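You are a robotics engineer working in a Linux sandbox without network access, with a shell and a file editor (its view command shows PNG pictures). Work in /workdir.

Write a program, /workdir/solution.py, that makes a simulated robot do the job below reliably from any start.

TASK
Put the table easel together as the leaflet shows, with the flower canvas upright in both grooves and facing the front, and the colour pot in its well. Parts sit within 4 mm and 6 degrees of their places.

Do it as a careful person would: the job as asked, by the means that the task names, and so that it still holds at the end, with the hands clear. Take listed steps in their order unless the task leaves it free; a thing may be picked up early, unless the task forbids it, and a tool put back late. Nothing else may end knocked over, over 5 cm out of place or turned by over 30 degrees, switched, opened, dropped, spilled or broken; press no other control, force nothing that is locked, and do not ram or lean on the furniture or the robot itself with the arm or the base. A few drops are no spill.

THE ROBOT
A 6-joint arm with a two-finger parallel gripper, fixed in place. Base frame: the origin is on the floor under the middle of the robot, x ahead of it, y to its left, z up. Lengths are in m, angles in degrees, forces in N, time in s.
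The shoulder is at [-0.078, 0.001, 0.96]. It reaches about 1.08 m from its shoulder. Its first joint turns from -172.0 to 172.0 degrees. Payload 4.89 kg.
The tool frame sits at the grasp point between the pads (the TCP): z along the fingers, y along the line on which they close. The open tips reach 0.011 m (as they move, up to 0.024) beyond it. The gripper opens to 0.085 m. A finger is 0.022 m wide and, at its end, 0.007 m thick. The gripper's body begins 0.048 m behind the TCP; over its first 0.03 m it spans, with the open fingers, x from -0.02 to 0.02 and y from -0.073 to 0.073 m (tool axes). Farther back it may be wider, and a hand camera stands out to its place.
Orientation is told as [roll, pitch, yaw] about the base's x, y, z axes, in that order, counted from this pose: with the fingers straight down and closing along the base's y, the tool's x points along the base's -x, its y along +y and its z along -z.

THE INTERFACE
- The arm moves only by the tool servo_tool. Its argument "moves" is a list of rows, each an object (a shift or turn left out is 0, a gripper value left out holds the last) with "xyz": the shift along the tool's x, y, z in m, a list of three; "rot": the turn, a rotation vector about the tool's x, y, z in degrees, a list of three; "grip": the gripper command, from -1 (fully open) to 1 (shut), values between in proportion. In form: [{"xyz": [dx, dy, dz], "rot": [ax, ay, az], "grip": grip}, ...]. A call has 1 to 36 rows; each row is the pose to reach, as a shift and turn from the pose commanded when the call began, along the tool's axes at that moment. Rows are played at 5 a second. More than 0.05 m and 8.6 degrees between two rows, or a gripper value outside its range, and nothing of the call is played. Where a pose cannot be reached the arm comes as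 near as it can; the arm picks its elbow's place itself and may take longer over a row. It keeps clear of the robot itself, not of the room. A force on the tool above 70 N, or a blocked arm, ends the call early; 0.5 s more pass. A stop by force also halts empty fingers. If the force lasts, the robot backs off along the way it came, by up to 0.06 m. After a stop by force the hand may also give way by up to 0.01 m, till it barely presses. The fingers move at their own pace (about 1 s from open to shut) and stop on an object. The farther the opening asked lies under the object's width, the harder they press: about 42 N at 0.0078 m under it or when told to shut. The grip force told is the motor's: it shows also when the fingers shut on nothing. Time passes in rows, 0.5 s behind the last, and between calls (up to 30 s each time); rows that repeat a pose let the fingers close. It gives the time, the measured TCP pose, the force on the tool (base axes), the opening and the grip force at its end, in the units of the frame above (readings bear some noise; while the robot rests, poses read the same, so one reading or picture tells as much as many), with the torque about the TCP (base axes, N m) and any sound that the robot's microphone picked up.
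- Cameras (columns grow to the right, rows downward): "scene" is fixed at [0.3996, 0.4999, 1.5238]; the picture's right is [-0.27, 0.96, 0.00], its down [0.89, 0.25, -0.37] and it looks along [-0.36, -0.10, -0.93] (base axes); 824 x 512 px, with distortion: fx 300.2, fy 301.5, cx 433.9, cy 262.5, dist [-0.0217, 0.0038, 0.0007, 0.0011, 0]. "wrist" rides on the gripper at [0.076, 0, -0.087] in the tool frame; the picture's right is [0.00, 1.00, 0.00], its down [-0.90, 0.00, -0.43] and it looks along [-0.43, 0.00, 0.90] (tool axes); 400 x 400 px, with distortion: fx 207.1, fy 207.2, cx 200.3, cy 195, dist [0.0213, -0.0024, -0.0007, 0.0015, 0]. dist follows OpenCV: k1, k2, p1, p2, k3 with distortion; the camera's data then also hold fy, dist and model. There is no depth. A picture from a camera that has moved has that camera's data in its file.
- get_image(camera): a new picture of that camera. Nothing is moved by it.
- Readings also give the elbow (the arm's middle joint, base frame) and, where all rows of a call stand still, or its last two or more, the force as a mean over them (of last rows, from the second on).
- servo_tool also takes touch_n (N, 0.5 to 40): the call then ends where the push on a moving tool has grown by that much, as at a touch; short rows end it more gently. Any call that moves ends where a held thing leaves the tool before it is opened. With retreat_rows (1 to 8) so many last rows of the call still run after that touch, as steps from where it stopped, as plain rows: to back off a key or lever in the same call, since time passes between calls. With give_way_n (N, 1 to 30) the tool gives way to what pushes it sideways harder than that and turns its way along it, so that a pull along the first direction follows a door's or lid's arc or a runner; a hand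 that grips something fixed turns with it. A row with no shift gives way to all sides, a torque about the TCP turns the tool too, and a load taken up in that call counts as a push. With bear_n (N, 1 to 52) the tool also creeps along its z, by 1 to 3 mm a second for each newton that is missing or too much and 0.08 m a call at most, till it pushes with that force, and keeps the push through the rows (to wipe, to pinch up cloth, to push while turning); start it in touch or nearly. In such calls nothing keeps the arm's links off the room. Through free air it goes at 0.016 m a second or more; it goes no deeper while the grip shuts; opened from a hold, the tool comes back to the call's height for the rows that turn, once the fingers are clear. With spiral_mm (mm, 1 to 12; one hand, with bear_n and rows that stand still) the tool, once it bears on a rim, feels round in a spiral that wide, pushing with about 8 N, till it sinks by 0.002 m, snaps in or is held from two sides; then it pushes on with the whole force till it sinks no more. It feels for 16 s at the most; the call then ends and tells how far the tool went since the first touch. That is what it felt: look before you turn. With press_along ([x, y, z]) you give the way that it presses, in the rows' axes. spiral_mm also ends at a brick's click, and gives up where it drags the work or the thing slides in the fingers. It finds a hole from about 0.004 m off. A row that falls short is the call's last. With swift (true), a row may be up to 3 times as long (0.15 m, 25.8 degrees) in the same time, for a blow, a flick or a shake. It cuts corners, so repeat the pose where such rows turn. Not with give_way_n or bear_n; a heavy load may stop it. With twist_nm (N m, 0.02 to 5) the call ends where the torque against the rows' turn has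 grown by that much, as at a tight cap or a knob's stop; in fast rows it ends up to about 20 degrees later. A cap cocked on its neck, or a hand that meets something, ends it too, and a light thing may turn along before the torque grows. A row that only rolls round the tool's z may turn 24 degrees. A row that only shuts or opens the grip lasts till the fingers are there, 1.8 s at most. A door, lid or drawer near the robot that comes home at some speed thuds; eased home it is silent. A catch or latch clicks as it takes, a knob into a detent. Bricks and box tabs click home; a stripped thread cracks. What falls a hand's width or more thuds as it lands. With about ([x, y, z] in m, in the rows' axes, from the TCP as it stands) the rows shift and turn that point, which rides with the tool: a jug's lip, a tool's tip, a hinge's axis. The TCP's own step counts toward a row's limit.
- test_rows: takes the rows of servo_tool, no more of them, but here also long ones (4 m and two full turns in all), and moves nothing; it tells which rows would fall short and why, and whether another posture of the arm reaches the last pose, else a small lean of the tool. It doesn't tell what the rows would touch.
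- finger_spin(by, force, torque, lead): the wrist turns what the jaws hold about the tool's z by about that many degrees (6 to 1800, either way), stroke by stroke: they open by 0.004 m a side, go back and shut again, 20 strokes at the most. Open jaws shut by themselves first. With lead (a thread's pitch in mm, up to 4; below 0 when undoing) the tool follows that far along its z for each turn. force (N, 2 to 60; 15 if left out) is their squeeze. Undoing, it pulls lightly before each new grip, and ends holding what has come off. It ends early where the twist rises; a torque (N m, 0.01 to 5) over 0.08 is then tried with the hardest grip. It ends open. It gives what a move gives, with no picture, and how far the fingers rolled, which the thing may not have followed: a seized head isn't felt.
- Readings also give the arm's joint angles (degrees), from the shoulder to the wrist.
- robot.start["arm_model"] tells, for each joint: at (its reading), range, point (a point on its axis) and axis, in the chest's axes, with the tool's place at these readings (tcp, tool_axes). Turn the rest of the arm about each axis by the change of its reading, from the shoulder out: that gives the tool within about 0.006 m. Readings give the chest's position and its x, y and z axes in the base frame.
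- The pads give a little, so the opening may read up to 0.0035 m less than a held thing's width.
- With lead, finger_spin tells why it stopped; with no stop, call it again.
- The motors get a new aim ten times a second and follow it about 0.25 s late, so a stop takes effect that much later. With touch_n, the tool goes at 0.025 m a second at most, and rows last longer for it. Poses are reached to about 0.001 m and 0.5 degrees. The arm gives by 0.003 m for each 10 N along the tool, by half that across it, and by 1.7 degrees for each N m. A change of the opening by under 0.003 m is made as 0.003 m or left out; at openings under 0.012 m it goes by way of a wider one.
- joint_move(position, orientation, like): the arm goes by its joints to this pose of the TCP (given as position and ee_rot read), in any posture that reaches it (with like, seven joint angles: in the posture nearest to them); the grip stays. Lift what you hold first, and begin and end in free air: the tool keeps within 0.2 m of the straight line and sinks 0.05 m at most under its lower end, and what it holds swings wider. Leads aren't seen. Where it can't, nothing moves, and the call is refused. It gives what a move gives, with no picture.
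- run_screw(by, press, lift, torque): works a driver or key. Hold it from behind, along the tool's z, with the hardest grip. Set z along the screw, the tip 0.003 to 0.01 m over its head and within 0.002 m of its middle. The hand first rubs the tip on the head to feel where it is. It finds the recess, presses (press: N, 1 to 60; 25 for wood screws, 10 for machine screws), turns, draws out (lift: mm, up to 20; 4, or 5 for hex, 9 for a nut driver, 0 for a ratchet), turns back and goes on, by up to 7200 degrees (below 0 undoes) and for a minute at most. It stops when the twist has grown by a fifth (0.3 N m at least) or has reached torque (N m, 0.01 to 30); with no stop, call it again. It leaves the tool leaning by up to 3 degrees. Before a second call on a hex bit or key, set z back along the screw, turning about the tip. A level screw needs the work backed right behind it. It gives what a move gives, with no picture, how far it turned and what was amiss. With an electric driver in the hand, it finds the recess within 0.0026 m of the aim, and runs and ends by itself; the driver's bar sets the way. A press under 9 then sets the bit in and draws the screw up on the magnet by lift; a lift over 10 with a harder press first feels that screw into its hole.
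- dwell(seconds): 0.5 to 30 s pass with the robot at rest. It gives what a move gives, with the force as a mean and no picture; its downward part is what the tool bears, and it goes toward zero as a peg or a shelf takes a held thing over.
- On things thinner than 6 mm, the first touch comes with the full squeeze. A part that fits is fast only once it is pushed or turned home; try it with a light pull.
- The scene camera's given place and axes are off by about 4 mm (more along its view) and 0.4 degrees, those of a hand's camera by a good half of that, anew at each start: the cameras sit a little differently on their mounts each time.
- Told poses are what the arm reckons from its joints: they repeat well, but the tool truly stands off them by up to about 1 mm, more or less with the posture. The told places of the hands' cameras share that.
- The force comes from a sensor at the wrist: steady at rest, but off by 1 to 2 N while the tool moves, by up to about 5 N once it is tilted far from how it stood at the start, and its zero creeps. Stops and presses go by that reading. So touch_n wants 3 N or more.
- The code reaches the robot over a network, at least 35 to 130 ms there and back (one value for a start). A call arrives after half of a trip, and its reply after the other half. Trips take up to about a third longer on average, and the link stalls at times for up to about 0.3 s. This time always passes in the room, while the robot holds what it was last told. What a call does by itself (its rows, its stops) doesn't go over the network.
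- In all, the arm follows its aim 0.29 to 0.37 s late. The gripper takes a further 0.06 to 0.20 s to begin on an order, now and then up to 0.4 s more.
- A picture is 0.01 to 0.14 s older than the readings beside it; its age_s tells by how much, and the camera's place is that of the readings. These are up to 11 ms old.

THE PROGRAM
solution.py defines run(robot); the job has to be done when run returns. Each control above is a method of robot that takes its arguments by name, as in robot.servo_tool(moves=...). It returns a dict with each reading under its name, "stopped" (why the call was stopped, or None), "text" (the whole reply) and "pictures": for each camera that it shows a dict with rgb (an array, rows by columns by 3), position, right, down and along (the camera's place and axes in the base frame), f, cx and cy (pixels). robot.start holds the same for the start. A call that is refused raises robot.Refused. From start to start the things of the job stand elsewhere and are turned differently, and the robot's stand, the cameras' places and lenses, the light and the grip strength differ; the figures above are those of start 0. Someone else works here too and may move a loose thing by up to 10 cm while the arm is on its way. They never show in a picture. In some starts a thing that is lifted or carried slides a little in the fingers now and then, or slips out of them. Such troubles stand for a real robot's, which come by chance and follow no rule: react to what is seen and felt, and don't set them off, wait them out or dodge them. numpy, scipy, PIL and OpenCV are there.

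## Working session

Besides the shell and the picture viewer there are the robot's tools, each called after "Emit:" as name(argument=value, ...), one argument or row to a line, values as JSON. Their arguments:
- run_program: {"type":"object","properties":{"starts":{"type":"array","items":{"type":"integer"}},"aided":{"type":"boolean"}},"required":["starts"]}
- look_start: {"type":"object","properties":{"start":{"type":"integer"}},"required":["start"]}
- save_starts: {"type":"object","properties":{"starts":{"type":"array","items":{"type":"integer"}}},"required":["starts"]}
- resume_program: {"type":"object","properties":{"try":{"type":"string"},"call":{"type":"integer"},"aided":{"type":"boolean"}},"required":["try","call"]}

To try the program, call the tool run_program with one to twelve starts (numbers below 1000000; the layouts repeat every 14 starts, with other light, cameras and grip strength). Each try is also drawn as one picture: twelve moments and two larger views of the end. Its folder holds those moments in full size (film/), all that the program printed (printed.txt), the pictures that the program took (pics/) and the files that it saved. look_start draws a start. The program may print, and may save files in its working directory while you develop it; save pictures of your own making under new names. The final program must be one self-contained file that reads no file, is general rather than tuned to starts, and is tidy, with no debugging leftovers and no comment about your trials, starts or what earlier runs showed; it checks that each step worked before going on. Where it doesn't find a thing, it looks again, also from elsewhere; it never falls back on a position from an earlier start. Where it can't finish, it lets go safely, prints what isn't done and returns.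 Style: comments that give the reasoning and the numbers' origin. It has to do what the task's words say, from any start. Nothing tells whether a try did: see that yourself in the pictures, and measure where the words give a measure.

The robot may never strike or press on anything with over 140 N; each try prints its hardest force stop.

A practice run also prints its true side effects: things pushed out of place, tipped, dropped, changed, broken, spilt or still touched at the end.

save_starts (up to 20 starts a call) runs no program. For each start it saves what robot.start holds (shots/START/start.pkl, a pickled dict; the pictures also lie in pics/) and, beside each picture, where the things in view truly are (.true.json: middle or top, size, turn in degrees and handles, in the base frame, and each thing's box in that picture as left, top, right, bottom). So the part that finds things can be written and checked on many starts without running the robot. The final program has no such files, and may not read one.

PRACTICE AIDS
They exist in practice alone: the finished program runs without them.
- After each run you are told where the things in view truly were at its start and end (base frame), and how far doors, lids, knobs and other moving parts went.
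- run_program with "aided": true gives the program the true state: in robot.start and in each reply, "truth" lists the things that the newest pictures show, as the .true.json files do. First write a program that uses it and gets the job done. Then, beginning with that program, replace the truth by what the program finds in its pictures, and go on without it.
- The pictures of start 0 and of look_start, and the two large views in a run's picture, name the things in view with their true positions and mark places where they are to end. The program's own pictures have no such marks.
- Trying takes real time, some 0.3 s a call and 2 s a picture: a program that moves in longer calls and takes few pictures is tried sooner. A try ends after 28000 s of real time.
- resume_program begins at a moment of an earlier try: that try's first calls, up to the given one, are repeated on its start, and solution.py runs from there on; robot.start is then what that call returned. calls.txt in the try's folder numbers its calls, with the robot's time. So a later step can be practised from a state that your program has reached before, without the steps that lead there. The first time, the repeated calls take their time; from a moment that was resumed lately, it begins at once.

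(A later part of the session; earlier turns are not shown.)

Emit:
run_program(
  starts=[0],
  aided=true,
)

```text
start 0: the program ran to its end; ended at 51 s after 29 calls; force stops 0; side effects: none; picture: runs/010_start0/film.png
truly, at the start (base frame, m): easel post middle [0.355, 0.677, 0.834], turned 0.0 degrees; post knob middle [0.231, 0.562, 0.763], turned 74.0 degrees; easel post middle [0.285, 0.677, 0.834], turned 0.0 degrees; post knob middle [0.338, 0.644, 0.763], turned -180.0 degrees; easel ledge middle [0.345, 0.493, 0.759], turned 0.0 degrees; sealed colour pot middle [0.545, 0.497, 0.769], turned 0.0 degrees
truly, at the end (base frame, m): easel post middle [0.355, 0.677, 0.834], turned 0.0 degrees; post knob middle [0.231, 0.562, 0.763], turned 74.0 degrees; easel post middle [0.285, 0.677, 0.834], turned 0.0 degrees; post knob middle [0.338, 0.644, 0.763], turned -180.0 degrees; easel ledge middle [0.345, 0.493, 0.759], turned 0.0 degrees; flower canvas middle [0.785, 0.652, 0.794], turned -90.0 degrees; clamp bar middle [0.797, 0.495, 0.759], turned 163.0 degrees; sealed colour pot middle [0.545, 0.497, 0.769], turned 0.0 degrees; easel foot middle [0.545, 0.639, 0.767], turned 0.0 degrees; easel work board middle [0.545, 0.587, 0.759], turned 0.0 degrees
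   #1 servo_tool t=3.7 rows=13  p=[0.2591, 0.5903, 1.0725] r=[-0.1, -0.3, 90.1] F=[-0.4, -0.1, -0.2] gap=0.0851  
   #2 picture 1
   #3 servo_tool t=6.1 rows=8  p=[0.5293, 0.5903, 1.0728] r=[-0.1, -0.3, 90.0] F=[-0.1, -0.4, -0.4] gap=0.0851  
   #4 picture 2
   #5 servo_tool t=9.2 rows=7  p=[0.7687, 0.5084, 1.0567] r=[0.0, -14.8, 90.1] F=[-0.4, -0.9, -0.9] gap=0.0851  
   #6 picture 3
0.7135044932365417 [ 0.55  0.59  0.75  0.    0.   -0.05] [ 0.55  0.59  0.75 -0.   -0.    0.  ] [0.9606560460508686, 0.9467395896027828, 0.9661494783410376]
[ 0.55  0.65  0.75  0.   -0.    0.  ] [0.7683411572498581, 0.8246912504266541, 0.7371095208900833]
   #7 servo_tool t=13.2 rows=9  p=[0.5459, 0.684, 0.8613] r=[0.0, 0.2, 90.1] F=[-0.7, -0.6, 0.6] gap=0.0851  
   #8 picture 4
   #9 servo_tool t=17.3 rows=16  p=[0.5468, 0.6471, 0.8942] r=[-0.1, -15.2, 0.1] F=[-0.4, -0.3, -0.1] gap=0.0851  
   #10 picture 5
   #11 servo_tool t=21.4 rows=16  p=[0.5474, 0.6461, 1.0171] r=[-0.1, 0.0, -90.1] F=[0.4, 0.1, -0.4] gap=0.0851  
   #12 picture 6
   #13 servo_tool t=23.2 rows=5  p=[0.5472, 0.5908, 0.8491] r=[-0.1, 15.0, -90.0] F=[-0.4, 0.2, 0.0] gap=0.0851  
   #14 picture 7
   #15 servo_tool t=31.3 rows=36  p=[0.5171, 0.6435, 0.8882] r=[-0.8, -0.1, 165.7] F=[-0.2, 0.2, -0.2] gap=0.0851  
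   #16 servo_tool t=32.6 rows=3  p=[0.5165, 0.646, 0.89] r=[0.0, 0.3, -180.0] F=[0.0, 0.1, -0.3] gap=0.0851  
   #17 picture 8
   #18 servo_tool t=36.9 rows=17  p=[0.5457, 0.5844, 0.9276] r=[0.0, -30.1, 90.1] F=[-0.6, -0.6, -0.6] gap=0.0851  
   #19 picture 9
[ 0.88  0.56 -3.11 -4.16  0.19  1.87] [545.21 647.2  749.01   5.22  -1.46  -1.99]
   #20 servo_tool t=40.0 rows=9  p=[0.3533, 0.52, 0.9302] r=[0.0, 0.2, 60.6] F=[-0.2, 0.1, -0.2] gap=0.0851  
   #21 picture 10
   #22 servo_tool t=43.1 rows=11  p=[0.3481, 0.7517, 0.9299] r=[-0.1, 0.0, 83.8] F=[-0.5, 0.0, 0.1] gap=0.0851  
   #23 picture 11
   #24 servo_tool t=46.5 rows=13  p=[0.5571, 0.5072, 0.93] r=[-0.1, 0.1, 45.5] F=[0.5, -0.6, -0.5] gap=0.0851  
   #25 picture 12
   #26 servo_tool t=48.8 rows=7  p=[0.7638, 0.6312, 0.9274] r=[0.1, -14.9, 41.9] F=[0.3, -0.6, -0.1] gap=0.0851  
   #27 picture 13
   #28 servo_tool t=50.8 rows=5  p=[0.7715, 0.4789, 0.9275] r=[0.0, -15.2, 34.1] F=[-0.7, -0.5, -0.4] gap=0.0851  
   #29 picture 14
cpu 2.360397863
```

Emit:
run_program(
  starts=[15,16,17,18,47,20,21,22,23,24,25,26],
  aided=true,
)

```text
start 15: the program ran to its end; ended at 49 s after 29 calls; force stops 0; side effects: none; picture: runs/011_start15/film.png
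truly, at the start (base frame, m): easel post middle [0.305, 0.527, 0.834], turned 0.0 degrees; post knob middle [0.122, 0.365, 0.754], turned 95.0 degrees; easel post middle [0.235, 0.527, 0.834], turned 0.0 degrees; post knob middle [0.313, 0.616, 0.754], turned 66.0 degrees; easel ledge middle [0.254, 0.349, 0.759], turned 108.0 degrees; flower canvas middle [0.735, 0.502, 0.794], turned -90.0 degrees; clamp bar middle [0.761, 0.353, 0.759], turned -5.0 degrees; sealed colour pot middle [0.495, 0.347, 0.769], turned 0.0 degrees; easel foot middle [0.495, 0.489, 0.767], turned 0.0 degrees; easel work board middle [0.495, 0.437, 0.759], turned 0.0 degrees; painting shirt middle [0.436, 0.785, 0.776], its own corners (two of the hem, then the upper outer ends) [[0.44, 0.706, 0.745], [0.432, 0.778, 0.745], [0.534, 0.834, 0.745], [0.359, 0.73, 0.745]], the middle of its top edge [0.459, 0.869, 0.749], 21% lying open; washing tub middle [0.445, 0.782, 0.782], turned 0.0 degrees
truly, at the end (base frame, m): easel post middle [0.305, 0.527, 0.834], turned 0.0 degrees; post knob middle [0.122, 0.365, 0.754], turned 95.0 degrees; easel post middle [0.235, 0.527, 0.834], turned 0.0 degrees; easel ledge middle [0.254, 0.349, 0.759], turned 108.0 degrees; flower canvas middle [0.735, 0.502, 0.794], turned -90.0 degrees; clamp bar middle [0.761, 0.353, 0.759], turned -5.0 degrees; sealed colour pot middle [0.495, 0.347, 0.769], turned 0.0 degrees; easel foot middle [0.495, 0.489, 0.767], turned 0.0 degrees; easel work board middle [0.495, 0.437, 0.759], turned 0.0 degrees
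   #1 servo_tool t=3.7 rows=13  p=[0.2207, 0.4452, 1.0724] r=[0.0, 0.0, 87.3] F=[0.3, 0.3, 0.0] gap=0.0851  
   #2 picture 1
   #3 servo_tool t=6.1 rows=8  p=[0.4905, 0.4317, 1.0727] r=[0.1, 0.1, 87.2] F=[-0.2, -0.1, 0.1] gap=0.0851  
   #4 picture 2
   #5 servo_tool t=8.3 rows=7  p=[0.7306, 0.419, 1.0719] r=[0.1, 0.1, 87.2] F=[-0.1, -0.2, -0.2] gap=0.0851  
   #6 picture 3
0.65683513879776 [ 0.49  0.44  0.75  0.    0.   -0.05] [ 0.5   0.43  0.75 -0.   -0.   -0.  ] [0.9550697003434968, 0.9310773967929152, 0.9508250504732132]
[ 0.5   0.49  0.75  0.   -0.   -0.  ] [0.7618684105524165, 0.8068724666568682, 0.7986411089488539]
   #7 servo_tool t=11.4 rows=9  p=[0.4959, 0.5317, 0.8663] r=[0.0, 0.1, 89.9] F=[0.5, -0.4, 0.1] gap=0.0851  
   #8 picture 4
   #9 servo_tool t=15.3 rows=15  p=[0.4975, 0.4933, 0.8999] r=[-0.1, -14.7, -0.2] F=[0.3, 0.0, 0.0] gap=0.0851  
   #10 picture 5
   #11 servo_tool t=19.1 rows=15  p=[0.4948, 0.492, 1.0224] r=[0.2, 0.1, -90.1] F=[-0.1, -0.2, -0.4] gap=0.0851  
   #12 picture 6
   #13 servo_tool t=20.9 rows=5  p=[0.4945, 0.4361, 0.8531] r=[-0.1, 15.0, -90.0] F=[0.1, 0.0, 0.2] gap=0.0851  
   #14 picture 7
   #15 servo_tool t=29.0 rows=36  p=[0.4658, 0.4918, 0.893] r=[-0.8, 0.0, 165.7] F=[0.3, -0.4, -0.2] gap=0.0851  
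   #16 servo_tool t=30.4 rows=3  p=[0.4646, 0.4946, 0.8954] r=[0.0, 0.0, 179.8] F=[0.4, 0.0, -0.2] gap=0.0851  
   #17 picture 8
   #18 servo_tool t=34.7 rows=17  p=[0.4955, 0.432, 0.9328] r=[0.2, -29.9, 90.0] F=[0.4, 0.4, -0.6] gap=0.0851  
   #19 picture 9
[-1.59  0.45  2.82 -2.35  3.75  2.12] [495.51 496.67 748.33   2.27  -0.64  -0.91]
   #20 servo_tool t=38.0 rows=10  p=[0.3028, 0.3659, 0.94] r=[0.0, -0.1, 56.1] F=[0.1, 0.0, -0.1] gap=0.0851  
   #21 picture 10
   #22 servo_tool t=41.0 rows=11  p=[0.2962, 0.5978, 0.94] r=[0.0, -0.1, 82.8] F=[0.1, 0.1, 0.1] gap=0.0851  
   #23 picture 11
   #24 servo_tool t=44.5 rows=13  p=[0.5063, 0.3523, 0.9399] r=[0.0, 0.3, 38.4] F=[0.4, -0.3, -0.1] gap=0.0851  
   #25 picture 12
   #26 servo_tool t=46.9 rows=8  p=[0.746, 0.5076, 0.9407] r=[0.1, 0.1, 36.6] F=[0.0, -0.2, -0.3] gap=0.0851  
   #27 picture 13
   #28 servo_tool t=48.7 rows=5  p=[0.7576, 0.3507, 0.9404] r=[-0.1, 0.2, 26.7] F=[-0.2, 0.4, -0.5] gap=0.0851  
   #29 picture 14
cpu 2.42979508

start 16: the program ran to its end; ended at 48 s after 29 calls; force stops 0; side effects: none; picture: runs/011_start16/film.png
truly, at the start (base frame, m): easel post middle [0.255, 0.677, 0.834], turned 0.0 degrees; post knob middle [0.152, 0.73, 0.763], turned 147.0 degrees; easel post middle [0.185, 0.677, 0.834], turned 0.0 degrees; post knob middle [0.289, 0.76, 0.752], turned 174.0 degrees; easel ledge middle [0.245, 0.493, 0.759], turned 0.0 degrees; flower canvas middle [0.685, 0.652, 0.794], turned -90.0 degrees; clamp bar middle [0.785, 0.643, 0.757], turned 116.0 degrees; sealed colour pot middle [0.425, 0.482, 0.769], turned -77.0 degrees; easel foot middle [0.445, 0.639, 0.767], turned 0.0 degrees; easel work board middle [0.445, 0.587, 0.759], turned 0.0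 degrees
truly, at the end (base frame, m): easel post middle [0.255, 0.677, 0.834], turned 0.0 degrees; post knob middle [0.152, 0.73, 0.763], turned 147.0 degrees; easel post middle [0.185, 0.677, 0.834], turned 0.0 degrees; post knob middle [0.289, 0.76, 0.752], turned 174.0 degrees; easel ledge middle [0.245, 0.493, 0.759], turned 0.0 degrees; flower canvas middle [0.685, 0.652, 0.794], turned -90.0 degrees; clamp bar middle [0.785, 0.643, 0.757], turned 116.0 degrees; sealed colour pot middle [0.425, 0.482, 0.769], turned -77.0 degrees; easel foot middle [0.445, 0.639, 0.767], turned 0.0 degrees; easel work board middle [0.445, 0.587, 0.759], turned 0.0 degrees
   #1 servo_tool t=3.9 rows=14  p=[0.1089, 0.581, 1.0729] r=[-0.3, 0.0, 89.8] F=[-0.9, -1.3, -1.5] gap=0.0851  
   #2 picture 1
   #3 servo_tool t=6.2 rows=8  p=[0.3788, 0.5807, 1.0727] r=[0.0, -0.1, 89.8] F=[-1.0, -0.5, -0.8] gap=0.0851  
   #4 picture 2
   #5 servo_tool t=8.4 rows=7  p=[0.6191, 0.5804, 1.0723] r=[0.0, -0.1, 89.8] F=[0.1, -0.2, 0.1] gap=0.0851  
   #6 picture 3
0.6517574787139893 [0.44 0.59 0.75 0.   0.   0.05] [ 0.44  0.59  0.75  0.    0.   -0.  ] [0.9740573901870789, 0.8820899200211302, 0.9004305984045184]
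[ 0.44  0.65  0.75  0.    0.   -0.  ] [0.667056446618126, 0.7736848734869989, 0.7727661056512302]
   #7 servo_tool t=11.3 rows=8  p=[0.4427, 0.6829, 0.8675] r=[-0.1, -0.1, 89.8] F=[-0.4, 0.1, 0.0] gap=0.0851  
   #8 picture 4
   #9 servo_tool t=15.1 rows=15  p=[0.4451, 0.6471, 0.9008] r=[0.1, -14.8, 0.2] F=[-0.3, -1.0, -0.9] gap=0.0851  
   #10 picture 5
   #11 servo_tool t=19.1 rows=16  p=[0.4453, 0.6452, 1.0238] r=[-0.1, 0.1, -90.0] F=[-0.4, -1.4, -1.2] gap=0.0851  
   #12 picture 6
   #13 servo_tool t=20.9 rows=5  p=[0.4453, 0.5893, 0.8552] r=[-0.2, 15.1, -89.9] F=[-0.4, -0.2, -0.4] gap=0.0851  
   #14 picture 7
   #15 servo_tool t=28.9 rows=36  p=[0.4162, 0.6429, 0.8949] r=[-0.8, 0.0, 166.0] F=[-0.4, -0.4, -0.5] gap=0.0851  
   #16 servo_tool t=30.2 rows=3  p=[0.4145, 0.6448, 0.8967] r=[0.0, 0.1, 179.9] F=[-0.1, -0.9, -0.3] gap=0.0851  
   #17 picture 8
   #18 servo_tool t=34.6 rows=18  p=[0.4436, 0.5831, 0.9338] r=[-0.1, -30.2, 89.9] F=[-2.3, 0.6, -1.9] gap=0.0851  
   #19 picture 9
[-0.34 -0.97  3.35 -1.35  0.1   3.09] [444.88 646.44 748.12   3.34   1.74  -5.38]
   #20 servo_tool t=37.5 rows=8  p=[0.248, 0.5191, 0.9439] r=[-0.1, 0.1, 69.9] F=[0.2, -0.6, -0.7] gap=0.0851  
   #21 picture 10
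   #22 servo_tool t=40.5 rows=11  p=[0.2471, 0.7498, 0.9435] r=[0.0, 0.3, 75.8] F=[-0.2, -0.3, -0.5] gap=0.0851  
   #23 picture 11
   #24 servo_tool t=43.9 rows=13  p=[0.4529, 0.507, 0.9435] r=[-0.1, 0.3, 52.4] F=[0.4, -0.6, -0.1] gap=0.0851  
   #25 picture 12
   #26 servo_tool t=46.1 rows=7  p=[0.6608, 0.6271, 0.9396] r=[0.0, -14.9, 46.1] F=[-0.9, -0.5, -1.5] gap=0.0851  
   #27 picture 13
   #28 servo_tool t=47.8 rows=5  p=[0.7044, 0.5042, 0.9425] r=[0.4, -0.1, 38.0] F=[-0.6, 0.2, -0.6] gap=0.0851  
   #29 picture 14
cpu 2.475693213

start 17: the program ran to its end; ended at 48 s after 29 calls; force stops 0; side effects: none; picture: runs/011_start17/film.png
truly, at the start (base frame, m): easel post middle [0.255, 0.727, 0.834], turned 0.0 degrees; post knob middle [0.133, 0.759, 0.763], turned -151.0 degrees; easel post middle [0.185, 0.727, 0.834], turned 0.0 degrees; post knob middle [0.254, 0.652, 0.763], turned 119.0 degrees; easel ledge middle [0.183, 0.545, 0.759], turned 171.0 degrees; flower canvas middle [0.685, 0.702, 0.794], turned -90.0 degrees; clamp bar middle [0.757, 0.584, 0.759], turned -113.0 degrees; sealed colour pot middle [0.465, 0.548, 0.769], turned 171.0 degrees
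truly, at the end (base frame, m): easel post middle [0.255, 0.727, 0.834], turned 0.0 degrees; post knob middle [0.133, 0.759, 0.763], turned -151.0 degrees; easel post middle [0.185, 0.727, 0.834], turned 0.0 degrees; post knob middle [0.254, 0.652, 0.763], turned 119.0 degrees; easel ledge middle [0.183, 0.545, 0.759], turned 171.0 degrees; flower canvas middle [0.685, 0.702, 0.794], turned -90.0 degrees; clamp bar middle [0.757, 0.584, 0.759], turned -113.0 degrees; sealed colour pot middle [0.465, 0.548, 0.769], turned 171.0 degrees; easel foot middle [0.445, 0.689, 0.767], turned 0.0 degrees; easel work board middle [0.445, 0.637, 0.759], turned 0.0 degrees; easel leaflet middle [0.799, 0.946, 0.873], turned -8.0 degrees
   #1 servo_tool t=3.7 rows=13  p=[0.17, 0.655, 1.0716] r=[0.1, 0.2, 87.1] F=[0.3, -0.4, -0.5] gap=0.0851  
   #2 picture 1
   #3 servo_tool t=6.0 rows=7  p=[0.4399, 0.64, 1.0723] r=[0.0, 0.0, 87.0] F=[0.5, -0.2, 0.6] gap=0.0851  
   #4 picture 2
   #5 servo_tool t=8.2 rows=7  p=[0.6752, 0.5449, 1.0565] r=[-0.1, -15.0, 87.2] F=[-0.2, 0.1, -0.3] gap=0.0851  
   #6 picture 3
0.6655793190002441 [0.44 0.63 0.75 0.   0.   0.  ] [ 0.44  0.63  0.75 -0.    0.    0.  ] [0.94, 0.9155507467363192, 0.9533883008540809]
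[0.44 0.7  0.75 0.   0.   0.  ] [0.775782365057584, 0.9013987982995033, 0.8181304380724858]
   #7 servo_tool t=11.4 rows=9  p=[0.4418, 0.7326, 0.8632] r=[0.1, 0.2, 90.1] F=[0.7, -0.3, -0.5] gap=0.0851  
   #8 picture 4
   #9 servo_tool t=15.4 rows=16  p=[0.444, 0.6959, 0.8962] r=[0.0, -15.0, 0.0] F=[0.5, -0.1, 0.0] gap=0.0851  
   #10 picture 5
   #11 servo_tool t=19.3 rows=15  p=[0.4426, 0.6942, 1.0188] r=[0.2, 0.3, -89.8] F=[0.3, -0.1, 0.3] gap=0.0851  
   #12 picture 6
   #13 servo_tool t=21.0 rows=5  p=[0.443, 0.6384, 0.8507] r=[0.2, 14.9, -89.7] F=[0.1, 0.4, -0.3] gap=0.0851  
   #14 picture 7
   #15 servo_tool t=29.1 rows=36  p=[0.4139, 0.6919, 0.8897] r=[-0.6, -0.2, 166.0] F=[0.1, 0.0, -0.6] gap=0.0851  
   #16 servo_tool t=30.4 rows=3  p=[0.4121, 0.6944, 0.8918] r=[0.0, 0.0, -180.0] F=[-0.4, -0.5, -0.7] gap=0.0851  
   #17 picture 8
   #18 servo_tool t=34.6 rows=17  p=[0.4421, 0.6333, 0.9296] r=[-0.1, -30.0, 90.2] F=[-0.2, 0.2, -0.3] gap=0.0851  
   #19 picture 9
[-1.44 -0.02  0.55 -1.51 -1.97  1.55] [444.34 696.74 747.47   2.01   2.35  -0.35]
   #20 servo_tool t=37.5 rows=8  p=[0.2442, 0.5691, 0.9349] r=[-0.1, 0.0, 71.7] F=[0.2, 0.4, -0.1] gap=0.0851  
   #21 picture 10
   #22 servo_tool t=40.5 rows=11  p=[0.2434, 0.7992, 0.9351] r=[0.3, -0.1, 77.0] F=[0.4, -0.1, 0.1] gap=0.0851  
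   #23 picture 11
   #24 servo_tool t=43.9 rows=13  p=[0.4493, 0.5583, 0.9346] r=[0.0, 0.2, 55.2] F=[0.2, -0.2, 0.1] gap=0.0851  
   #25 picture 12
   #26 servo_tool t=46.1 rows=7  p=[0.6594, 0.6771, 0.9325] r=[0.1, -15.1, 48.3] F=[0.1, 0.1, 0.9] gap=0.0851  
   #27 picture 13
   #28 servo_tool t=47.8 rows=5  p=[0.7019, 0.5556, 0.9349] r=[0.0, -0.3, 40.7] F=[0.4, 0.3, 0.4] gap=0.0851  
   #29 picture 14
cpu 2.479896739

start 18: the program ran to its end; ended at 48 s after 29 calls; force stops 0; side effects: none; picture: runs/011_start18/film.png
truly, at the start (base frame, m): easel post middle [0.355, 0.627, 0.834], turned 0.0 degrees; post knob middle [0.159, 0.649, 0.754], turned 74.0 degrees; easel post middle [0.285, 0.627, 0.834], turned 0.0 degrees; post knob middle [0.327, 0.521, 0.763], turned 151.0 degrees; easel ledge middle [0.345, 0.443, 0.759], turned 0.0 degrees; flower canvas middle [0.785, 0.602, 0.794], turned -90.0 degrees; clamp bar middle [0.798, 0.447, 0.759], turned -33.0 degrees; sealed colour pot middle [0.545, 0.447, 0.769], turned 0.0 degrees; easel work board middle [0.545, 0.537, 0.759], turned 0.0 degrees; easel foot middle [0.545, 0.589, 0.767], turned 0.0 degrees
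truly, at the end (base frame, m): easel post middle [0.355, 0.627, 0.834], turned 0.0 degrees; post knob middle [0.159, 0.649, 0.754], turned 74.0 degrees; easel post middle [0.285, 0.627, 0.834], turned 0.0 degrees; post knob middle [0.327, 0.521, 0.763], turned 151.0 degrees; easel ledge middle [0.345, 0.443, 0.759], turned 0.0 degrees; flower canvas middle [0.785, 0.602, 0.794], turned -90.0 degrees; clamp bar middle [0.798, 0.447, 0.759], turned -33.0 degrees; sealed colour pot middle [0.545, 0.447, 0.769], turned 0.0 degrees; easel foot middle [0.545, 0.589, 0.767], turned 0.0 degrees; easel work board middle [0.545, 0.537, 0.759], turned 0.0 degrees; easel leaflet middle [0.901, 0.855, 0.873], turned 6.0 degrees
   #1 servo_tool t=3.9 rows=14  p=[0.2704, 0.5414, 1.0723] r=[-0.1, 0.1, 89.9] F=[0.4, -0.2, -1.2] gap=0.0853  
   #2 picture 1
   #3 servo_tool t=6.2 rows=8  p=[0.5411, 0.5412, 1.0724] r=[0.0, 0.0, 89.8] F=[-0.5, -0.2, -1.2] gap=0.0853  
   #4 picture 2
   #5 servo_tool t=8.5 rows=7  p=[0.781, 0.4579, 1.0565] r=[-0.3, -15.0, 90.1] F=[0.0, -0.1, -1.4] gap=0.0853  
   #6 picture 3
0.717178463935852 [0.55 0.53 0.75 0.   0.   0.  ] [ 0.55  0.54  0.75 -0.   -0.    0.  ] [0.9717319103082022, 0.9679024362101637, 0.9604419414107112]
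[ 0.55  0.6   0.75 -0.   -0.    0.  ] [0.8330852562433256, 0.931864485489274, 0.8144422722957052]
   #7 servo_tool t=11.6 rows=9  p=[0.546, 0.6341, 0.861] r=[-0.1, 0.0, 90.0] F=[0.0, 0.2, -0.9] gap=0.0853  
   #8 picture 4
   #9 servo_tool t=15.3 rows=15  p=[0.5462, 0.5957, 0.8945] r=[0.0, -15.0, 0.3] F=[-0.1, 0.3, -0.8] gap=0.0853  
   #10 picture 5
   #11 servo_tool t=19.2 rows=16  p=[0.5448, 0.5949, 1.0174] r=[-0.2, 0.0, -89.9] F=[0.2, -0.1, -0.6] gap=0.0853  
   #12 picture 6
   #13 servo_tool t=21.0 rows=5  p=[0.5451, 0.5393, 0.8488] r=[0.3, 15.0, -89.7] F=[0.2, -0.1, -0.9] gap=0.0853  
   #14 picture 7
   #15 servo_tool t=29.0 rows=36  p=[0.5162, 0.5947, 0.8881] r=[-0.6, -0.1, 165.8] F=[0.2, -0.5, -0.7] gap=0.0853  
   #16 servo_tool t=30.3 rows=3  p=[0.5142, 0.5974, 0.8904] r=[0.2, 0.1, -179.9] F=[0.1, 0.2, -0.8] gap=0.0853  
   #17 picture 8
   #18 servo_tool t=34.6 rows=18  p=[0.5463, 0.5345, 0.9276] r=[0.2, -29.9, 90.0] F=[0.3, -0.5, -1.7] gap=0.0853  
   #19 picture 9
[-0.91  0.58 -2.2  -0.    1.08  3.21] [545.06 596.77 747.71   3.72  -1.22  -0.79]
   #20 servo_tool t=37.9 rows=10  p=[0.3539, 0.4689, 0.9302] r=[0.0, 0.0, 57.9] F=[0.3, -0.1, -1.1] gap=0.0853  
   #21 picture 10
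   #22 servo_tool t=40.8 rows=11  p=[0.3468, 0.7014, 0.9304] r=[0.0, 0.2, 82.3] F=[-0.6, 0.2, -0.8] gap=0.0853  
   #23 picture 11
   #24 servo_tool t=44.2 rows=13  p=[0.5573, 0.4567, 0.9301] r=[0.1, 0.0, 42.6] F=[-0.2, 0.1, -0.5] gap=0.0853  
   #25 picture 12
   #26 servo_tool t=46.3 rows=7  p=[0.7613, 0.5825, 0.9289] r=[0.0, -14.8, 39.7] F=[0.2, -0.3, -0.7] gap=0.0853  
   #27 picture 13
   #28 servo_tool t=48.2 rows=5  p=[0.8087, 0.4543, 0.9303] r=[0.2, -0.3, 31.5] F=[0.0, 0.2, -0.9] gap=0.0853  
   #29 picture 14
cpu 2.491322149

start 47: the program ran to its end; ended at 50 s after 29 calls; force stops 0; side effects: none; picture: runs/011_start47/film.png
truly, at the start (base frame, m): easel post middle [0.255, 0.577, 0.834], turned 0.0 degrees; post knob middle [0.068, 0.627, 0.754], turned 132.0 degrees; easel post middle [0.185, 0.577, 0.834], turned 0.0 degrees; post knob middle [0.295, 0.499, 0.763], turned 2.0 degrees; easel ledge middle [0.216, 0.39, 0.759], turned -153.0 degrees; flower canvas middle [0.685, 0.552, 0.794], turned -90.0 degrees; clamp bar middle [0.746, 0.393, 0.759], turned -45.0 degrees; sealed colour pot middle [0.445, 0.397, 0.769], turned 0.0 degrees; easel foot middle [0.445, 0.539, 0.767], turned 0.0 degrees; easel work board middle [0.445, 0.487, 0.759], turned 0.0 degrees
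truly, at the end (base frame, m): easel post middle [0.255, 0.577, 0.834], turned 0.0 degrees; post knob middle [0.068, 0.627, 0.754], turned 132.0 degrees; easel post middle [0.185, 0.577, 0.834], turned 0.0 degrees; post knob middle [0.295, 0.499, 0.763], turned 2.0 degrees; easel ledge middle [0.216, 0.39, 0.759], turned -153.0 degrees; flower canvas middle [0.685, 0.552, 0.794], turned -90.0 degrees; clamp bar middle [0.746, 0.393, 0.759], turned -45.0 degrees; sealed colour pot middle [0.445, 0.397, 0.769], turned 0.0 degrees; easel foot middle [0.445, 0.539, 0.767], turned 0.0 degrees; easel work board middle [0.445, 0.487, 0.759], turned 0.0 degrees; easel leaflet middle [0.788, 0.774, 0.873], turned 1.0 degrees
   #1 servo_tool t=3.8 rows=13  p=[0.1707, 0.4905, 1.0723] r=[0.1, -0.2, 90.0] F=[0.6, 0.2, -0.1] gap=0.0851  
   #2 picture 1
   #3 servo_tool t=6.2 rows=7  p=[0.4406, 0.4906, 1.0721] r=[-0.1, 0.0, 90.0] F=[-0.1, -0.3, 0.4] gap=0.0851  
   #4 picture 2
   #5 servo_tool t=8.5 rows=7  p=[0.6809, 0.4906, 1.072] r=[0.0, 0.0, 90.0] F=[-0.6, -0.2, -0.3] gap=0.0851  
   #6 picture 3
0.6933797001838684 [0.44 0.48 0.75 0.   0.   0.  ] [ 0.44  0.48  0.75 -0.    0.   -0.  ] [0.9429232687563509, 0.9255629342535268, 0.9434545271192925]
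[ 0.44  0.55  0.75  0.    0.   -0.  ] [0.7816674708067889, 0.8812805817326136, 0.8240632251487893]
   #7 servo_tool t=11.8 rows=9  p=[0.4439, 0.5823, 0.8627] r=[-0.1, 0.1, 90.0] F=[0.3, -0.5, 0.5] gap=0.0851  
   #8 picture 4
   #9 servo_tool t=15.9 rows=16  p=[0.4438, 0.5444, 0.8959] r=[0.2, -14.8, -0.2] F=[0.8, 0.8, -0.1] gap=0.0851  
   #10 picture 5
   #11 servo_tool t=19.9 rows=15  p=[0.4429, 0.5446, 1.0183] r=[0.0, 0.0, -90.4] F=[-0.1, 0.1, -0.6] gap=0.0851  
   #12 picture 6
   #13 servo_tool t=21.8 rows=5  p=[0.4421, 0.489, 0.8508] r=[-0.2, 14.9, -90.3] F=[-0.4, 0.7, 0.8] gap=0.0851  
   #14 picture 7
   #15 servo_tool t=29.9 rows=36  p=[0.4151, 0.5429, 0.8891] r=[-0.8, -0.2, 165.9] F=[0.0, -0.2, -0.4] gap=0.0851  
   #16 servo_tool t=31.3 rows=3  p=[0.4136, 0.5467, 0.8916] r=[0.2, -0.2, 179.6] F=[-0.1, -0.5, -0.2] gap=0.0851  
   #17 picture 8
   #18 servo_tool t=35.8 rows=18  p=[0.4443, 0.4823, 0.9284] r=[0.1, -30.0, 89.5] F=[-2.0, 1.3, 0.5] gap=0.0851  
   #19 picture 9
[-0.71 -0.19 -0.57 -4.4  -2.75 -1.19] [445.24 546.96 747.75   4.54   1.62  -2.03]
   #20 servo_tool t=38.9 rows=9  p=[0.249, 0.418, 0.9341] r=[-0.4, -0.2, 65.6] F=[0.1, 0.2, -0.1] gap=0.0851  
   #21 picture 10
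   #22 servo_tool t=42.0 rows=11  p=[0.2479, 0.6485, 0.9335] r=[0.1, 0.1, 73.8] F=[0.7, 0.1, 0.3] gap=0.0851  
   #23 picture 11
   #24 servo_tool t=45.4 rows=13  p=[0.453, 0.4057, 0.9333] r=[0.1, -0.2, 45.7] F=[-0.1, 0.3, 0.6] gap=0.0851  
   #25 picture 12
   #26 servo_tool t=48.0 rows=8  p=[0.6943, 0.5587, 0.9322] r=[-0.1, 0.2, 41.3] F=[-0.1, 0.6, 0.1] gap=0.0851  
   #27 picture 13
   #28 servo_tool t=49.9 rows=5  p=[0.7058, 0.4024, 0.9333] r=[0.2, -0.1, 31.8] F=[0.3, 0.2, -0.1] gap=0.0851  
   #29 picture 14
cpu 2.573888799

start 20: the program ran to its end; ended at 50 s after 29 calls; force stops 0; side effects: none; picture: runs/011_start20/film.png
truly, at the start (base frame, m): easel post middle [0.305, 0.577, 0.834], turned 0.0 degrees; post knob middle [0.144, 0.469, 0.752], turned 100.0 degrees; easel post middle [0.235, 0.577, 0.834], turned 0.0 degrees; post knob middle [0.3, 0.467, 0.763], turned -169.0 degrees; easel ledge middle [0.263, 0.372, 0.759], turned 173.0 degrees; flower canvas middle [0.735, 0.552, 0.794], turned -90.0 degrees; clamp bar middle [0.695, 0.397, 0.759], turned 0.0 degrees; sealed colour pot middle [0.495, 0.397, 0.769], turned 0.0 degrees
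truly, at the end (base frame, m): easel post middle [0.305, 0.577, 0.834], turned 0.0 degrees; post knob middle [0.144, 0.469, 0.752], turned 100.0 degrees; easel post middle [0.235, 0.577, 0.834], turned 0.0 degrees; post knob middle [0.3, 0.467, 0.763], turned -169.0 degrees; easel ledge middle [0.263, 0.372, 0.759], turned 173.0 degrees; flower canvas middle [0.735, 0.552, 0.794], turned -90.0 degrees; clamp bar middle [0.695, 0.397, 0.759], turned 0.0 degrees; sealed colour pot middle [0.495, 0.397, 0.769], turned 0.0 degrees; easel foot middle [0.495, 0.539, 0.767], turned 0.0 degrees; easel work board middle [0.495, 0.487, 0.759], turned 0.0 degrees; easel leaflet middle [0.853, 0.768, 0.873], turned -3.0 degrees
   #1 servo_tool t=3.9 rows=14  p=[0.2206, 0.4825, 1.0727] r=[-0.2, 0.0, 90.0] F=[0.0, -0.4, -0.4] gap=0.0853  
   #2 picture 1
   #3 servo_tool t=6.3 rows=7  p=[0.4909, 0.482, 1.0716] r=[0.1, 0.0, 90.0] F=[0.3, 0.4, 0.2] gap=0.0853  
   #4 picture 2
   #5 servo_tool t=8.5 rows=7  p=[0.7299, 0.4826, 1.0722] r=[0.1, 0.0, 90.0] F=[0.1, -0.1, 0.4] gap=0.0853  
   #6 picture 3
0.6765500903129578 [0.5  0.48 0.75 0.   0.   0.  ] [ 0.5   0.49  0.75  0.   -0.   -0.  ] [0.91428342461586, 0.9134001306305497, 0.972088193334639]
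[ 0.5   0.55  0.75  0.   -0.   -0.  ] [0.7106569243834369, 0.8390487422272015, 0.7729487275038628]
   #7 servo_tool t=11.6 rows=9  p=[0.4968, 0.5851, 0.8609] r=[0.0, 0.0, 90.0] F=[0.6, 0.1, 0.4] gap=0.0853  
   #8 picture 4
   #9 servo_tool t=15.7 rows=16  p=[0.4992, 0.5461, 0.8943] r=[0.2, -15.0, 0.0] F=[-0.4, 0.5, -0.6] gap=0.0853  
   #10 picture 5
   #11 servo_tool t=19.7 rows=16  p=[0.4964, 0.5443, 1.0169] r=[0.0, 0.2, -90.1] F=[0.5, 0.1, -0.1] gap=0.0853  
   #12 picture 6
   #13 servo_tool t=21.5 rows=5  p=[0.4962, 0.4886, 0.8483] r=[0.0, 15.1, -90.0] F=[-0.4, 0.6, 0.5] gap=0.0853  
   #14 picture 7
   #15 servo_tool t=29.6 rows=36  p=[0.4672, 0.5426, 0.8869] r=[-1.3, -0.4, 159.4] F=[0.4, -0.1, -0.2] gap=0.0853  
   #16 servo_tool t=31.1 rows=4  p=[0.4655, 0.5469, 0.8902] r=[0.1, -0.2, 180.0] F=[0.4, -0.2, 0.0] gap=0.0853  
   #17 picture 8
   #18 servo_tool t=35.6 rows=18  p=[0.4978, 0.4853, 0.9279] r=[0.0, -29.9, 90.0] F=[-0.7, 1.6, -0.4] gap=0.0853  
   #19 picture 9
[-0.22  0.4  -2.91 -2.11 -0.08  3.17] [495.98 546.34 747.99   4.17  -2.02  -3.86]
   #20 servo_tool t=38.9 rows=10  p=[0.3057, 0.4202, 0.9296] r=[-0.1, 0.0, 59.6] F=[0.7, 0.4, 0.0] gap=0.0853  
   #21 picture 10
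   #22 servo_tool t=42.0 rows=11  p=[0.3029, 0.6528, 0.9293] r=[0.0, 0.2, 69.5] F=[0.3, 0.4, 0.0] gap=0.0853  
   #23 picture 11
   #24 servo_tool t=45.4 rows=13  p=[0.5093, 0.4076, 0.9296] r=[0.0, -0.2, 42.4] F=[0.1, 0.2, 0.1] gap=0.0853  
   #25 picture 12
   #26 servo_tool t=47.8 rows=8  p=[0.7498, 0.5617, 0.9291] r=[0.1, 0.0, 39.1] F=[0.3, 0.5, 0.0] gap=0.0853  
   #27 picture 13
   #28 servo_tool t=49.7 rows=5  p=[0.7617, 0.4039, 0.9294] r=[0.3, 0.0, 30.0] F=[0.2, 0.3, -0.1] gap=0.0853  
   #29 picture 14
cpu 2.463664382

start 21: the program ran to its end; ended at 51 s after 29 calls; force stops 0; side effects: none; picture: runs/011_start21/film.png
truly, at the start (base frame, m): easel post middle [0.305, 0.577, 0.834], turned 0.0 degrees; post knob middle [0.171, 0.406, 0.763], turned -36.0 degrees; easel post middle [0.235, 0.577, 0.834], turned 0.0 degrees; post knob middle [0.294, 0.54, 0.763], turned -15.0 degrees; easel ledge middle [0.295, 0.393, 0.759], turned 0.0 degrees; flower canvas middle [0.735, 0.552, 0.794], turned -90.0 degrees; clamp bar middle [0.749, 0.395, 0.759], turned 35.0 degrees; sealed colour pot middle [0.499, 0.379, 0.769], turned 16.0 degrees
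truly, at the end (base frame, m): easel post middle [0.305, 0.577, 0.834], turned 0.0 degrees; post knob middle [0.171, 0.406, 0.763], turned -36.0 degrees; easel post middle [0.235, 0.577, 0.834], turned 0.0 degrees; post knob middle [0.294, 0.54, 0.763], turned -15.0 degrees; easel ledge middle [0.295, 0.393, 0.759], turned 0.0 degrees; flower canvas middle [0.735, 0.552, 0.794], turned -90.0 degrees; clamp bar middle [0.749, 0.395, 0.759], turned 35.0 degrees; sealed colour pot middle [0.499, 0.379, 0.769], turned 16.0 degrees; easel foot middle [0.495, 0.539, 0.767], turned 0.0 degrees; easel work board middle [0.495, 0.487, 0.759], turned 0.0 degrees; easel leaflet middle [0.859, 0.806, 0.873], turned -2.0 degrees
   #1 servo_tool t=3.8 rows=13  p=[0.2214, 0.5055, 1.0721] r=[0.2, -0.1, 87.0] F=[-0.3, -0.2, 0.0] gap=0.0851  
   #2 picture 1
   #3 servo_tool t=6.3 rows=8  p=[0.4908, 0.4909, 1.0724] r=[0.2, -0.1, 87.0] F=[-0.1, 0.4, 0.2] gap=0.0851  
   #4 picture 2
   #5 servo_tool t=8.7 rows=7  p=[0.7306, 0.4783, 1.0727] r=[0.2, -0.1, 87.0] F=[-0.2, 0.3, -0.1] gap=0.0851  
   #6 picture 3
0.6985945105552673 [ 0.49  0.49  0.75  0.    0.   -0.05] [ 0.49  0.49  0.75 -0.    0.   -0.  ] [0.9481916307602953, 0.9321283200086453, 0.9438872054503982]
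[ 0.49  0.55  0.75  0.    0.   -0.  ] [0.6853059402760271, 0.8757680887791186, 0.8389231680586665]
   #7 servo_tool t=12.0 rows=9  p=[0.4943, 0.584, 0.8645] r=[-0.1, 0.0, 89.6] F=[0.1, -0.2, 0.2] gap=0.0851  
   #8 picture 4
   #9 servo_tool t=16.1 rows=15  p=[0.4949, 0.5452, 0.8976] r=[0.0, -14.9, 0.0] F=[0.0, 0.6, 0.0] gap=0.0851  
   #10 picture 5
   #11 servo_tool t=20.3 rows=16  p=[0.4923, 0.5441, 1.0204] r=[0.2, 0.0, -90.3] F=[0.1, 0.0, 0.0] gap=0.0851  
   #12 picture 6
   #13 servo_tool t=22.4 rows=5  p=[0.4913, 0.4887, 0.8519] r=[0.1, 14.9, -90.2] F=[0.1, -0.2, 0.9] gap=0.0851  
   #14 picture 7
   #15 servo_tool t=30.6 rows=36  p=[0.4637, 0.5442, 0.8917] r=[-0.6, -0.3, 165.7] F=[0.3, 0.1, -0.3] gap=0.0851  
   #16 servo_tool t=32.0 rows=3  p=[0.4622, 0.5469, 0.8937] r=[-0.1, 0.1, 179.9] F=[-0.2, 0.4, -0.1] gap=0.0851  
   #17 picture 8
   #18 servo_tool t=36.4 rows=17  p=[0.4943, 0.4836, 0.9311] r=[-0.3, -29.9, 90.2] F=[0.4, -0.3, 0.9] gap=0.0851  
   #19 picture 9
[-1.3  -0.74  0.16 -2.16 -1.75 -0.11] [495.02 546.9  748.37   3.15   1.13  -3.5 ]
   #20 servo_tool t=39.6 rows=9  p=[0.3003, 0.4202, 0.9371] r=[-0.1, 0.0, 60.2] F=[0.0, 0.4, 0.0] gap=0.0851  
   #21 picture 10
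   #22 servo_tool t=42.8 rows=11  p=[0.2983, 0.6513, 0.9363] r=[0.3, 0.0, 69.9] F=[-0.1, 0.2, 0.4] gap=0.0851  
   #23 picture 11
   #24 servo_tool t=46.4 rows=13  p=[0.5036, 0.407, 0.9364] r=[0.0, -0.1, 42.6] F=[0.1, -0.1, 0.0] gap=0.0851  
   #25 picture 12
   #26 servo_tool t=49.0 rows=8  p=[0.7449, 0.5601, 0.9359] r=[0.2, 0.2, 39.4] F=[-0.3, -0.3, -0.3] gap=0.0851  
   #27 picture 13
   #28 servo_tool t=51.2 rows=5  p=[0.7561, 0.4031, 0.936] r=[-0.1, 0.1, 29.9] F=[0.2, 0.3, 0.1] gap=0.0851  
   #29 picture 14
cpu 2.348422897

start 22: the program ran to its end; ended at 49 s after 29 calls; force stops 0; side effects: none; picture: runs/011_start22/film.png
truly, at the start (base frame, m): easel post middle [0.355, 0.577, 0.834], turned 0.0 degrees; post knob middle [0.182, 0.561, 0.754], turned 11.0 degrees; easel post middle [0.285, 0.577, 0.834], turned 0.0 degrees; post knob middle [0.468, 0.664, 0.752], turned -178.0 degrees; easel ledge middle [0.373, 0.368, 0.759], turned -159.0 degrees; flower canvas middle [0.785, 0.552, 0.794], turned -90.0 degrees; clamp bar middle [0.848, 0.417, 0.759], turned 28.0 degrees; sealed colour pot middle [0.527, 0.404, 0.769], turned 36.0 degrees; easel work board middle [0.545, 0.487, 0.759], turned 0.0 degrees; easel foot middle [0.545, 0.539, 0.767], turned 0.0 degrees
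truly, at the end (base frame, m): easel post middle [0.355, 0.577, 0.834], turned 0.0 degrees; post knob middle [0.182, 0.561, 0.754], turned 11.0 degrees; easel post middle [0.285, 0.577, 0.834], turned 0.0 degrees; post knob middle [0.468, 0.664, 0.752], turned -178.0 degrees; easel ledge middle [0.373, 0.368, 0.759], turned -159.0 degrees; flower canvas middle [0.785, 0.552, 0.794], turned -90.0 degrees; clamp bar middle [0.848, 0.417, 0.759], turned 28.0 degrees; sealed colour pot middle [0.527, 0.404, 0.769], turned 36.0 degrees; easel foot middle [0.545, 0.539, 0.767], turned 0.0 degrees; easel work board middle [0.545, 0.487, 0.759], turned 0.0 degrees; easel leaflet middle [0.892, 0.795, 0.873], turned 1.0 degrees
   #1 servo_tool t=3.7 rows=13  p=[0.2806, 0.5053, 1.0723] r=[-0.3, -0.2, 87.1] F=[-0.3, 0.3, -0.3] gap=0.0853  
   #2 picture 1
   #3 servo_tool t=6.2 rows=8  p=[0.5505, 0.4909, 1.0717] r=[0.0, -0.2, 87.1] F=[-0.4, 0.2, -0.1] gap=0.0853  
   #4 picture 2
   #5 servo_tool t=8.3 rows=7  p=[0.7858, 0.3954, 1.0566] r=[0.0, -14.9, 87.0] F=[-0.8, 0.7, -0.3] gap=0.0853  
   #6 picture 3
0.6115714907646179 [ 0.54  0.49  0.75  0.    0.   -0.05] [ 0.54  0.49  0.75 -0.   -0.   -0.  ] [0.9149944139154333, 0.9135629145995431, 0.9129682220257062]
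[ 0.55  0.55  0.75  0.   -0.   -0.  ] [0.7009853531457118, 0.8593504183945435, 0.7809876129624789]
   #7 servo_tool t=11.6 rows=10  p=[0.5453, 0.5856, 0.8633] r=[0.0, 0.1, 89.6] F=[-0.2, 0.1, 0.5] gap=0.0853  
   #8 picture 4
   #9 servo_tool t=15.4 rows=15  p=[0.5463, 0.5482, 0.897] r=[0.1, -15.0, 0.0] F=[-0.6, 0.9, -0.1] gap=0.0853  
   #10 picture 5
   #11 servo_tool t=19.5 rows=16  p=[0.5445, 0.5468, 1.0196] r=[0.2, -0.1, -90.2] F=[-0.2, 0.6, -0.5] gap=0.0853  
   #12 picture 6
   #13 servo_tool t=21.3 rows=5  p=[0.5445, 0.4914, 0.8511] r=[-0.2, 15.1, -90.1] F=[-0.6, -0.4, 0.0] gap=0.0853  
   #14 picture 7
   #15 servo_tool t=29.3 rows=36  p=[0.5172, 0.5444, 0.8898] r=[-1.2, -0.2, 159.0] F=[-0.2, -0.6, -0.2] gap=0.0853  
   #16 servo_tool t=30.8 rows=4  p=[0.5142, 0.5487, 0.8925] r=[0.0, 0.0, 179.9] F=[-0.2, 0.3, 0.2] gap=0.0853  
   #17 picture 8
   #18 servo_tool t=35.2 rows=18  p=[0.5454, 0.4864, 0.9307] r=[0.0, -29.8, 89.7] F=[-0.7, 0.3, -0.7] gap=0.0853  
   #19 picture 9
[-1.08 -0.35 -1.11  0.56  2.16  1.01] [545.05 547.18 748.47   4.56  -1.03  -3.3 ]
   #20 servo_tool t=38.5 rows=10  p=[0.3535, 0.4216, 0.935] r=[-0.3, 0.0, 55.2] F=[0.3, 0.8, 0.0] gap=0.0853  
   #21 picture 10
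   #22 servo_tool t=41.5 rows=11  p=[0.3468, 0.6546, 0.9345] r=[0.0, 0.1, 81.2] F=[-0.4, -0.2, 0.3] gap=0.0853  
   #23 picture 11
   #24 servo_tool t=45.0 rows=13  p=[0.5566, 0.4086, 0.9339] r=[0.0, 0.0, 39.1] F=[0.1, 0.3, 0.3] gap=0.0853  
   #25 picture 12
   #26 servo_tool t=47.2 rows=7  p=[0.7604, 0.535, 0.9325] r=[0.1, -15.0, 37.2] F=[-0.5, 0.4, 0.3] gap=0.0853  
   #27 picture 13
   #28 servo_tool t=49.1 rows=5  p=[0.8082, 0.4052, 0.9345] r=[0.0, 0.0, 28.5] F=[-0.5, 0.4, -0.1] gap=0.0853  
   #29 picture 14
cpu 2.431475878

start 23: the program ran to its end; ended at 50 s after 29 calls; force stops 0; side effects: none; picture: runs/011_start23/film.png
truly, at the start (base frame, m): easel post middle [0.405, 0.627, 0.834], turned 0.0 degrees; post knob middle [0.267, 0.521, 0.763], turned -18.0 degrees; easel post middle [0.335, 0.627, 0.834], turned 0.0 degrees; post knob middle [0.487, 0.708, 0.752], turned 7.0 degrees; easel ledge middle [0.395, 0.443, 0.759], turned 0.0 degrees; flower canvas middle [0.835, 0.602, 0.794], turned -90.0 degrees; clamp bar middle [0.795, 0.447, 0.759], turned 0.0 degrees; sealed colour pot middle [0.595, 0.447, 0.769], turned 0.0 degrees; easel work board middle [0.595, 0.537, 0.759], turned 0.0 degrees; easel foot middle [0.595, 0.589, 0.767], turned 0.0 degrees
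truly, at the end (base frame, m): easel post middle [0.405, 0.627, 0.834], turned 0.0 degrees; post knob middle [0.267, 0.521, 0.763], turned -18.0 degrees; easel post middle [0.335, 0.627, 0.834], turned 0.0 degrees; post knob middle [0.487, 0.708, 0.752], turned 7.0 degrees; easel ledge middle [0.395, 0.443, 0.759], turned 0.0 degrees; flower canvas middle [0.835, 0.602, 0.794], turned -90.0 degrees; clamp bar middle [0.795, 0.447, 0.759], turned 0.0 degrees; sealed colour pot middle [0.595, 0.447, 0.769], turned 0.0 degrees; easel foot middle [0.595, 0.589, 0.767], turned 0.0 degrees; easel work board middle [0.595, 0.537, 0.759], turned 0.0 degrees; easel leaflet middle [0.943, 0.841, 0.873], turned -4.0 degrees
   #1 servo_tool t=3.9 rows=14  p=[0.3204, 0.5312, 1.0721] r=[0.0, 0.3, 89.9] F=[-1.1, 0.0, -0.3] gap=0.0853  
   #2 picture 1
   #3 servo_tool t=6.3 rows=7  p=[0.591, 0.5314, 1.0716] r=[0.0, -0.1, 89.9] F=[-0.4, 0.9, -0.3] gap=0.0853  
   #4 picture 2
   #5 servo_tool t=8.7 rows=7  p=[0.8042, 0.4519, 1.0561] r=[0.0, -15.1, 75.1] F=[-1.1, 0.8, -0.3] gap=0.0853  
   #6 picture 3
0.7465366721153259 [0.6  0.54 0.75 0.   0.   0.  ] [ 0.6   0.54  0.74 -0.   -0.   -0.  ] [0.9508983512719472, 0.9390516044721322, 0.8876912257258905]
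[ 0.6   0.6   0.74 -0.   -0.   -0.01] [0.6972208687204304, 0.9015597487670585, 0.7948216868046444]
   #7 servo_tool t=11.9 rows=9  p=[0.5986, 0.6372, 0.8581] r=[-0.1, 0.0, 89.7] F=[-0.8, -0.8, 0.0] gap=0.0853  
   #8 picture 4
   #9 servo_tool t=15.8 rows=15  p=[0.5996, 0.5987, 0.8921] r=[0.0, -15.1, -0.6] F=[-0.3, 0.8, -0.6] gap=0.0853  
   #10 picture 5
   #11 servo_tool t=19.7 rows=15  p=[0.5981, 0.5984, 1.0146] r=[0.1, -0.1, -90.2] F=[-0.5, 0.1, -0.4] gap=0.0853  
   #12 picture 6
   #13 servo_tool t=21.6 rows=5  p=[0.5973, 0.5425, 0.8459] r=[0.0, 14.8, -90.1] F=[-0.5, 0.3, -0.1] gap=0.0853  
   #14 picture 7
   #15 servo_tool t=29.8 rows=36  p=[0.5691, 0.5964, 0.8858] r=[-0.9, -0.3, 165.6] F=[0.2, -0.1, -0.5] gap=0.0853  
   #16 servo_tool t=31.1 rows=3  p=[0.5673, 0.5998, 0.8874] r=[-0.3, -0.1, 179.6] F=[-0.8, -0.4, -0.5] gap=0.0853  
   #17 picture 8
   #18 servo_tool t=35.4 rows=17  p=[0.5985, 0.5376, 0.925] r=[0.0, -29.9, 89.4] F=[-0.8, 0.9, 0.0] gap=0.0853  
   #19 picture 9
[ 0.41 -0.24 -5.89 -1.85  5.53  1.32] [595.11 596.91 748.16   3.94  -1.06  -3.2 ]
   #20 servo_tool t=38.8 rows=10  p=[0.4101, 0.4727, 0.9249] r=[-0.1, 0.0, 53.4] F=[-0.2, -0.5, -1.1] gap=0.0853  
   #21 picture 10
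   #22 servo_tool t=41.9 rows=11  p=[0.4028, 0.7066, 0.9247] r=[0.1, 0.1, 78.7] F=[-0.6, 0.0, -0.7] gap=0.0853  
   #23 picture 11
   #24 servo_tool t=45.5 rows=13  p=[0.6125, 0.4595, 0.9239] r=[0.0, 0.1, 40.0] F=[-0.8, 0.7, -0.3] gap=0.0853  
   #25 picture 12
   #26 servo_tool t=47.8 rows=7  p=[0.8176, 0.5867, 0.9232] r=[-0.1, -15.1, 37.7] F=[0.1, 0.4, -0.4] gap=0.0853  
   #27 picture 13
   #28 servo_tool t=49.7 rows=5  p=[0.8251, 0.4345, 0.923] r=[-0.1, -14.9, 29.8] F=[-0.6, -0.1, -1.1] gap=0.0853  
   #29 picture 14
cpu 2.405656134

start 24: the program ran to its end; ended at 49 s after 29 calls; force stops 0; side effects: none; picture: runs/011_start24/film.png
truly, at the start (base frame, m): easel post middle [0.355, 0.677, 0.834], turned 0.0 degrees; post knob middle [0.166, 0.644, 0.754], turned -108.0 degrees; easel post middle [0.285, 0.677, 0.834], turned 0.0 degrees; post knob middle [0.347, 0.575, 0.763], turned -155.0 degrees; easel ledge middle [0.345, 0.493, 0.759], turned 0.0 degrees; flower canvas middle [0.785, 0.652, 0.794], turned -90.0 degrees; clamp bar middle [0.841, 0.495, 0.759], turned 21.0 degrees; sealed colour pot middle [0.532, 0.503, 0.769], turned -77.0 degrees
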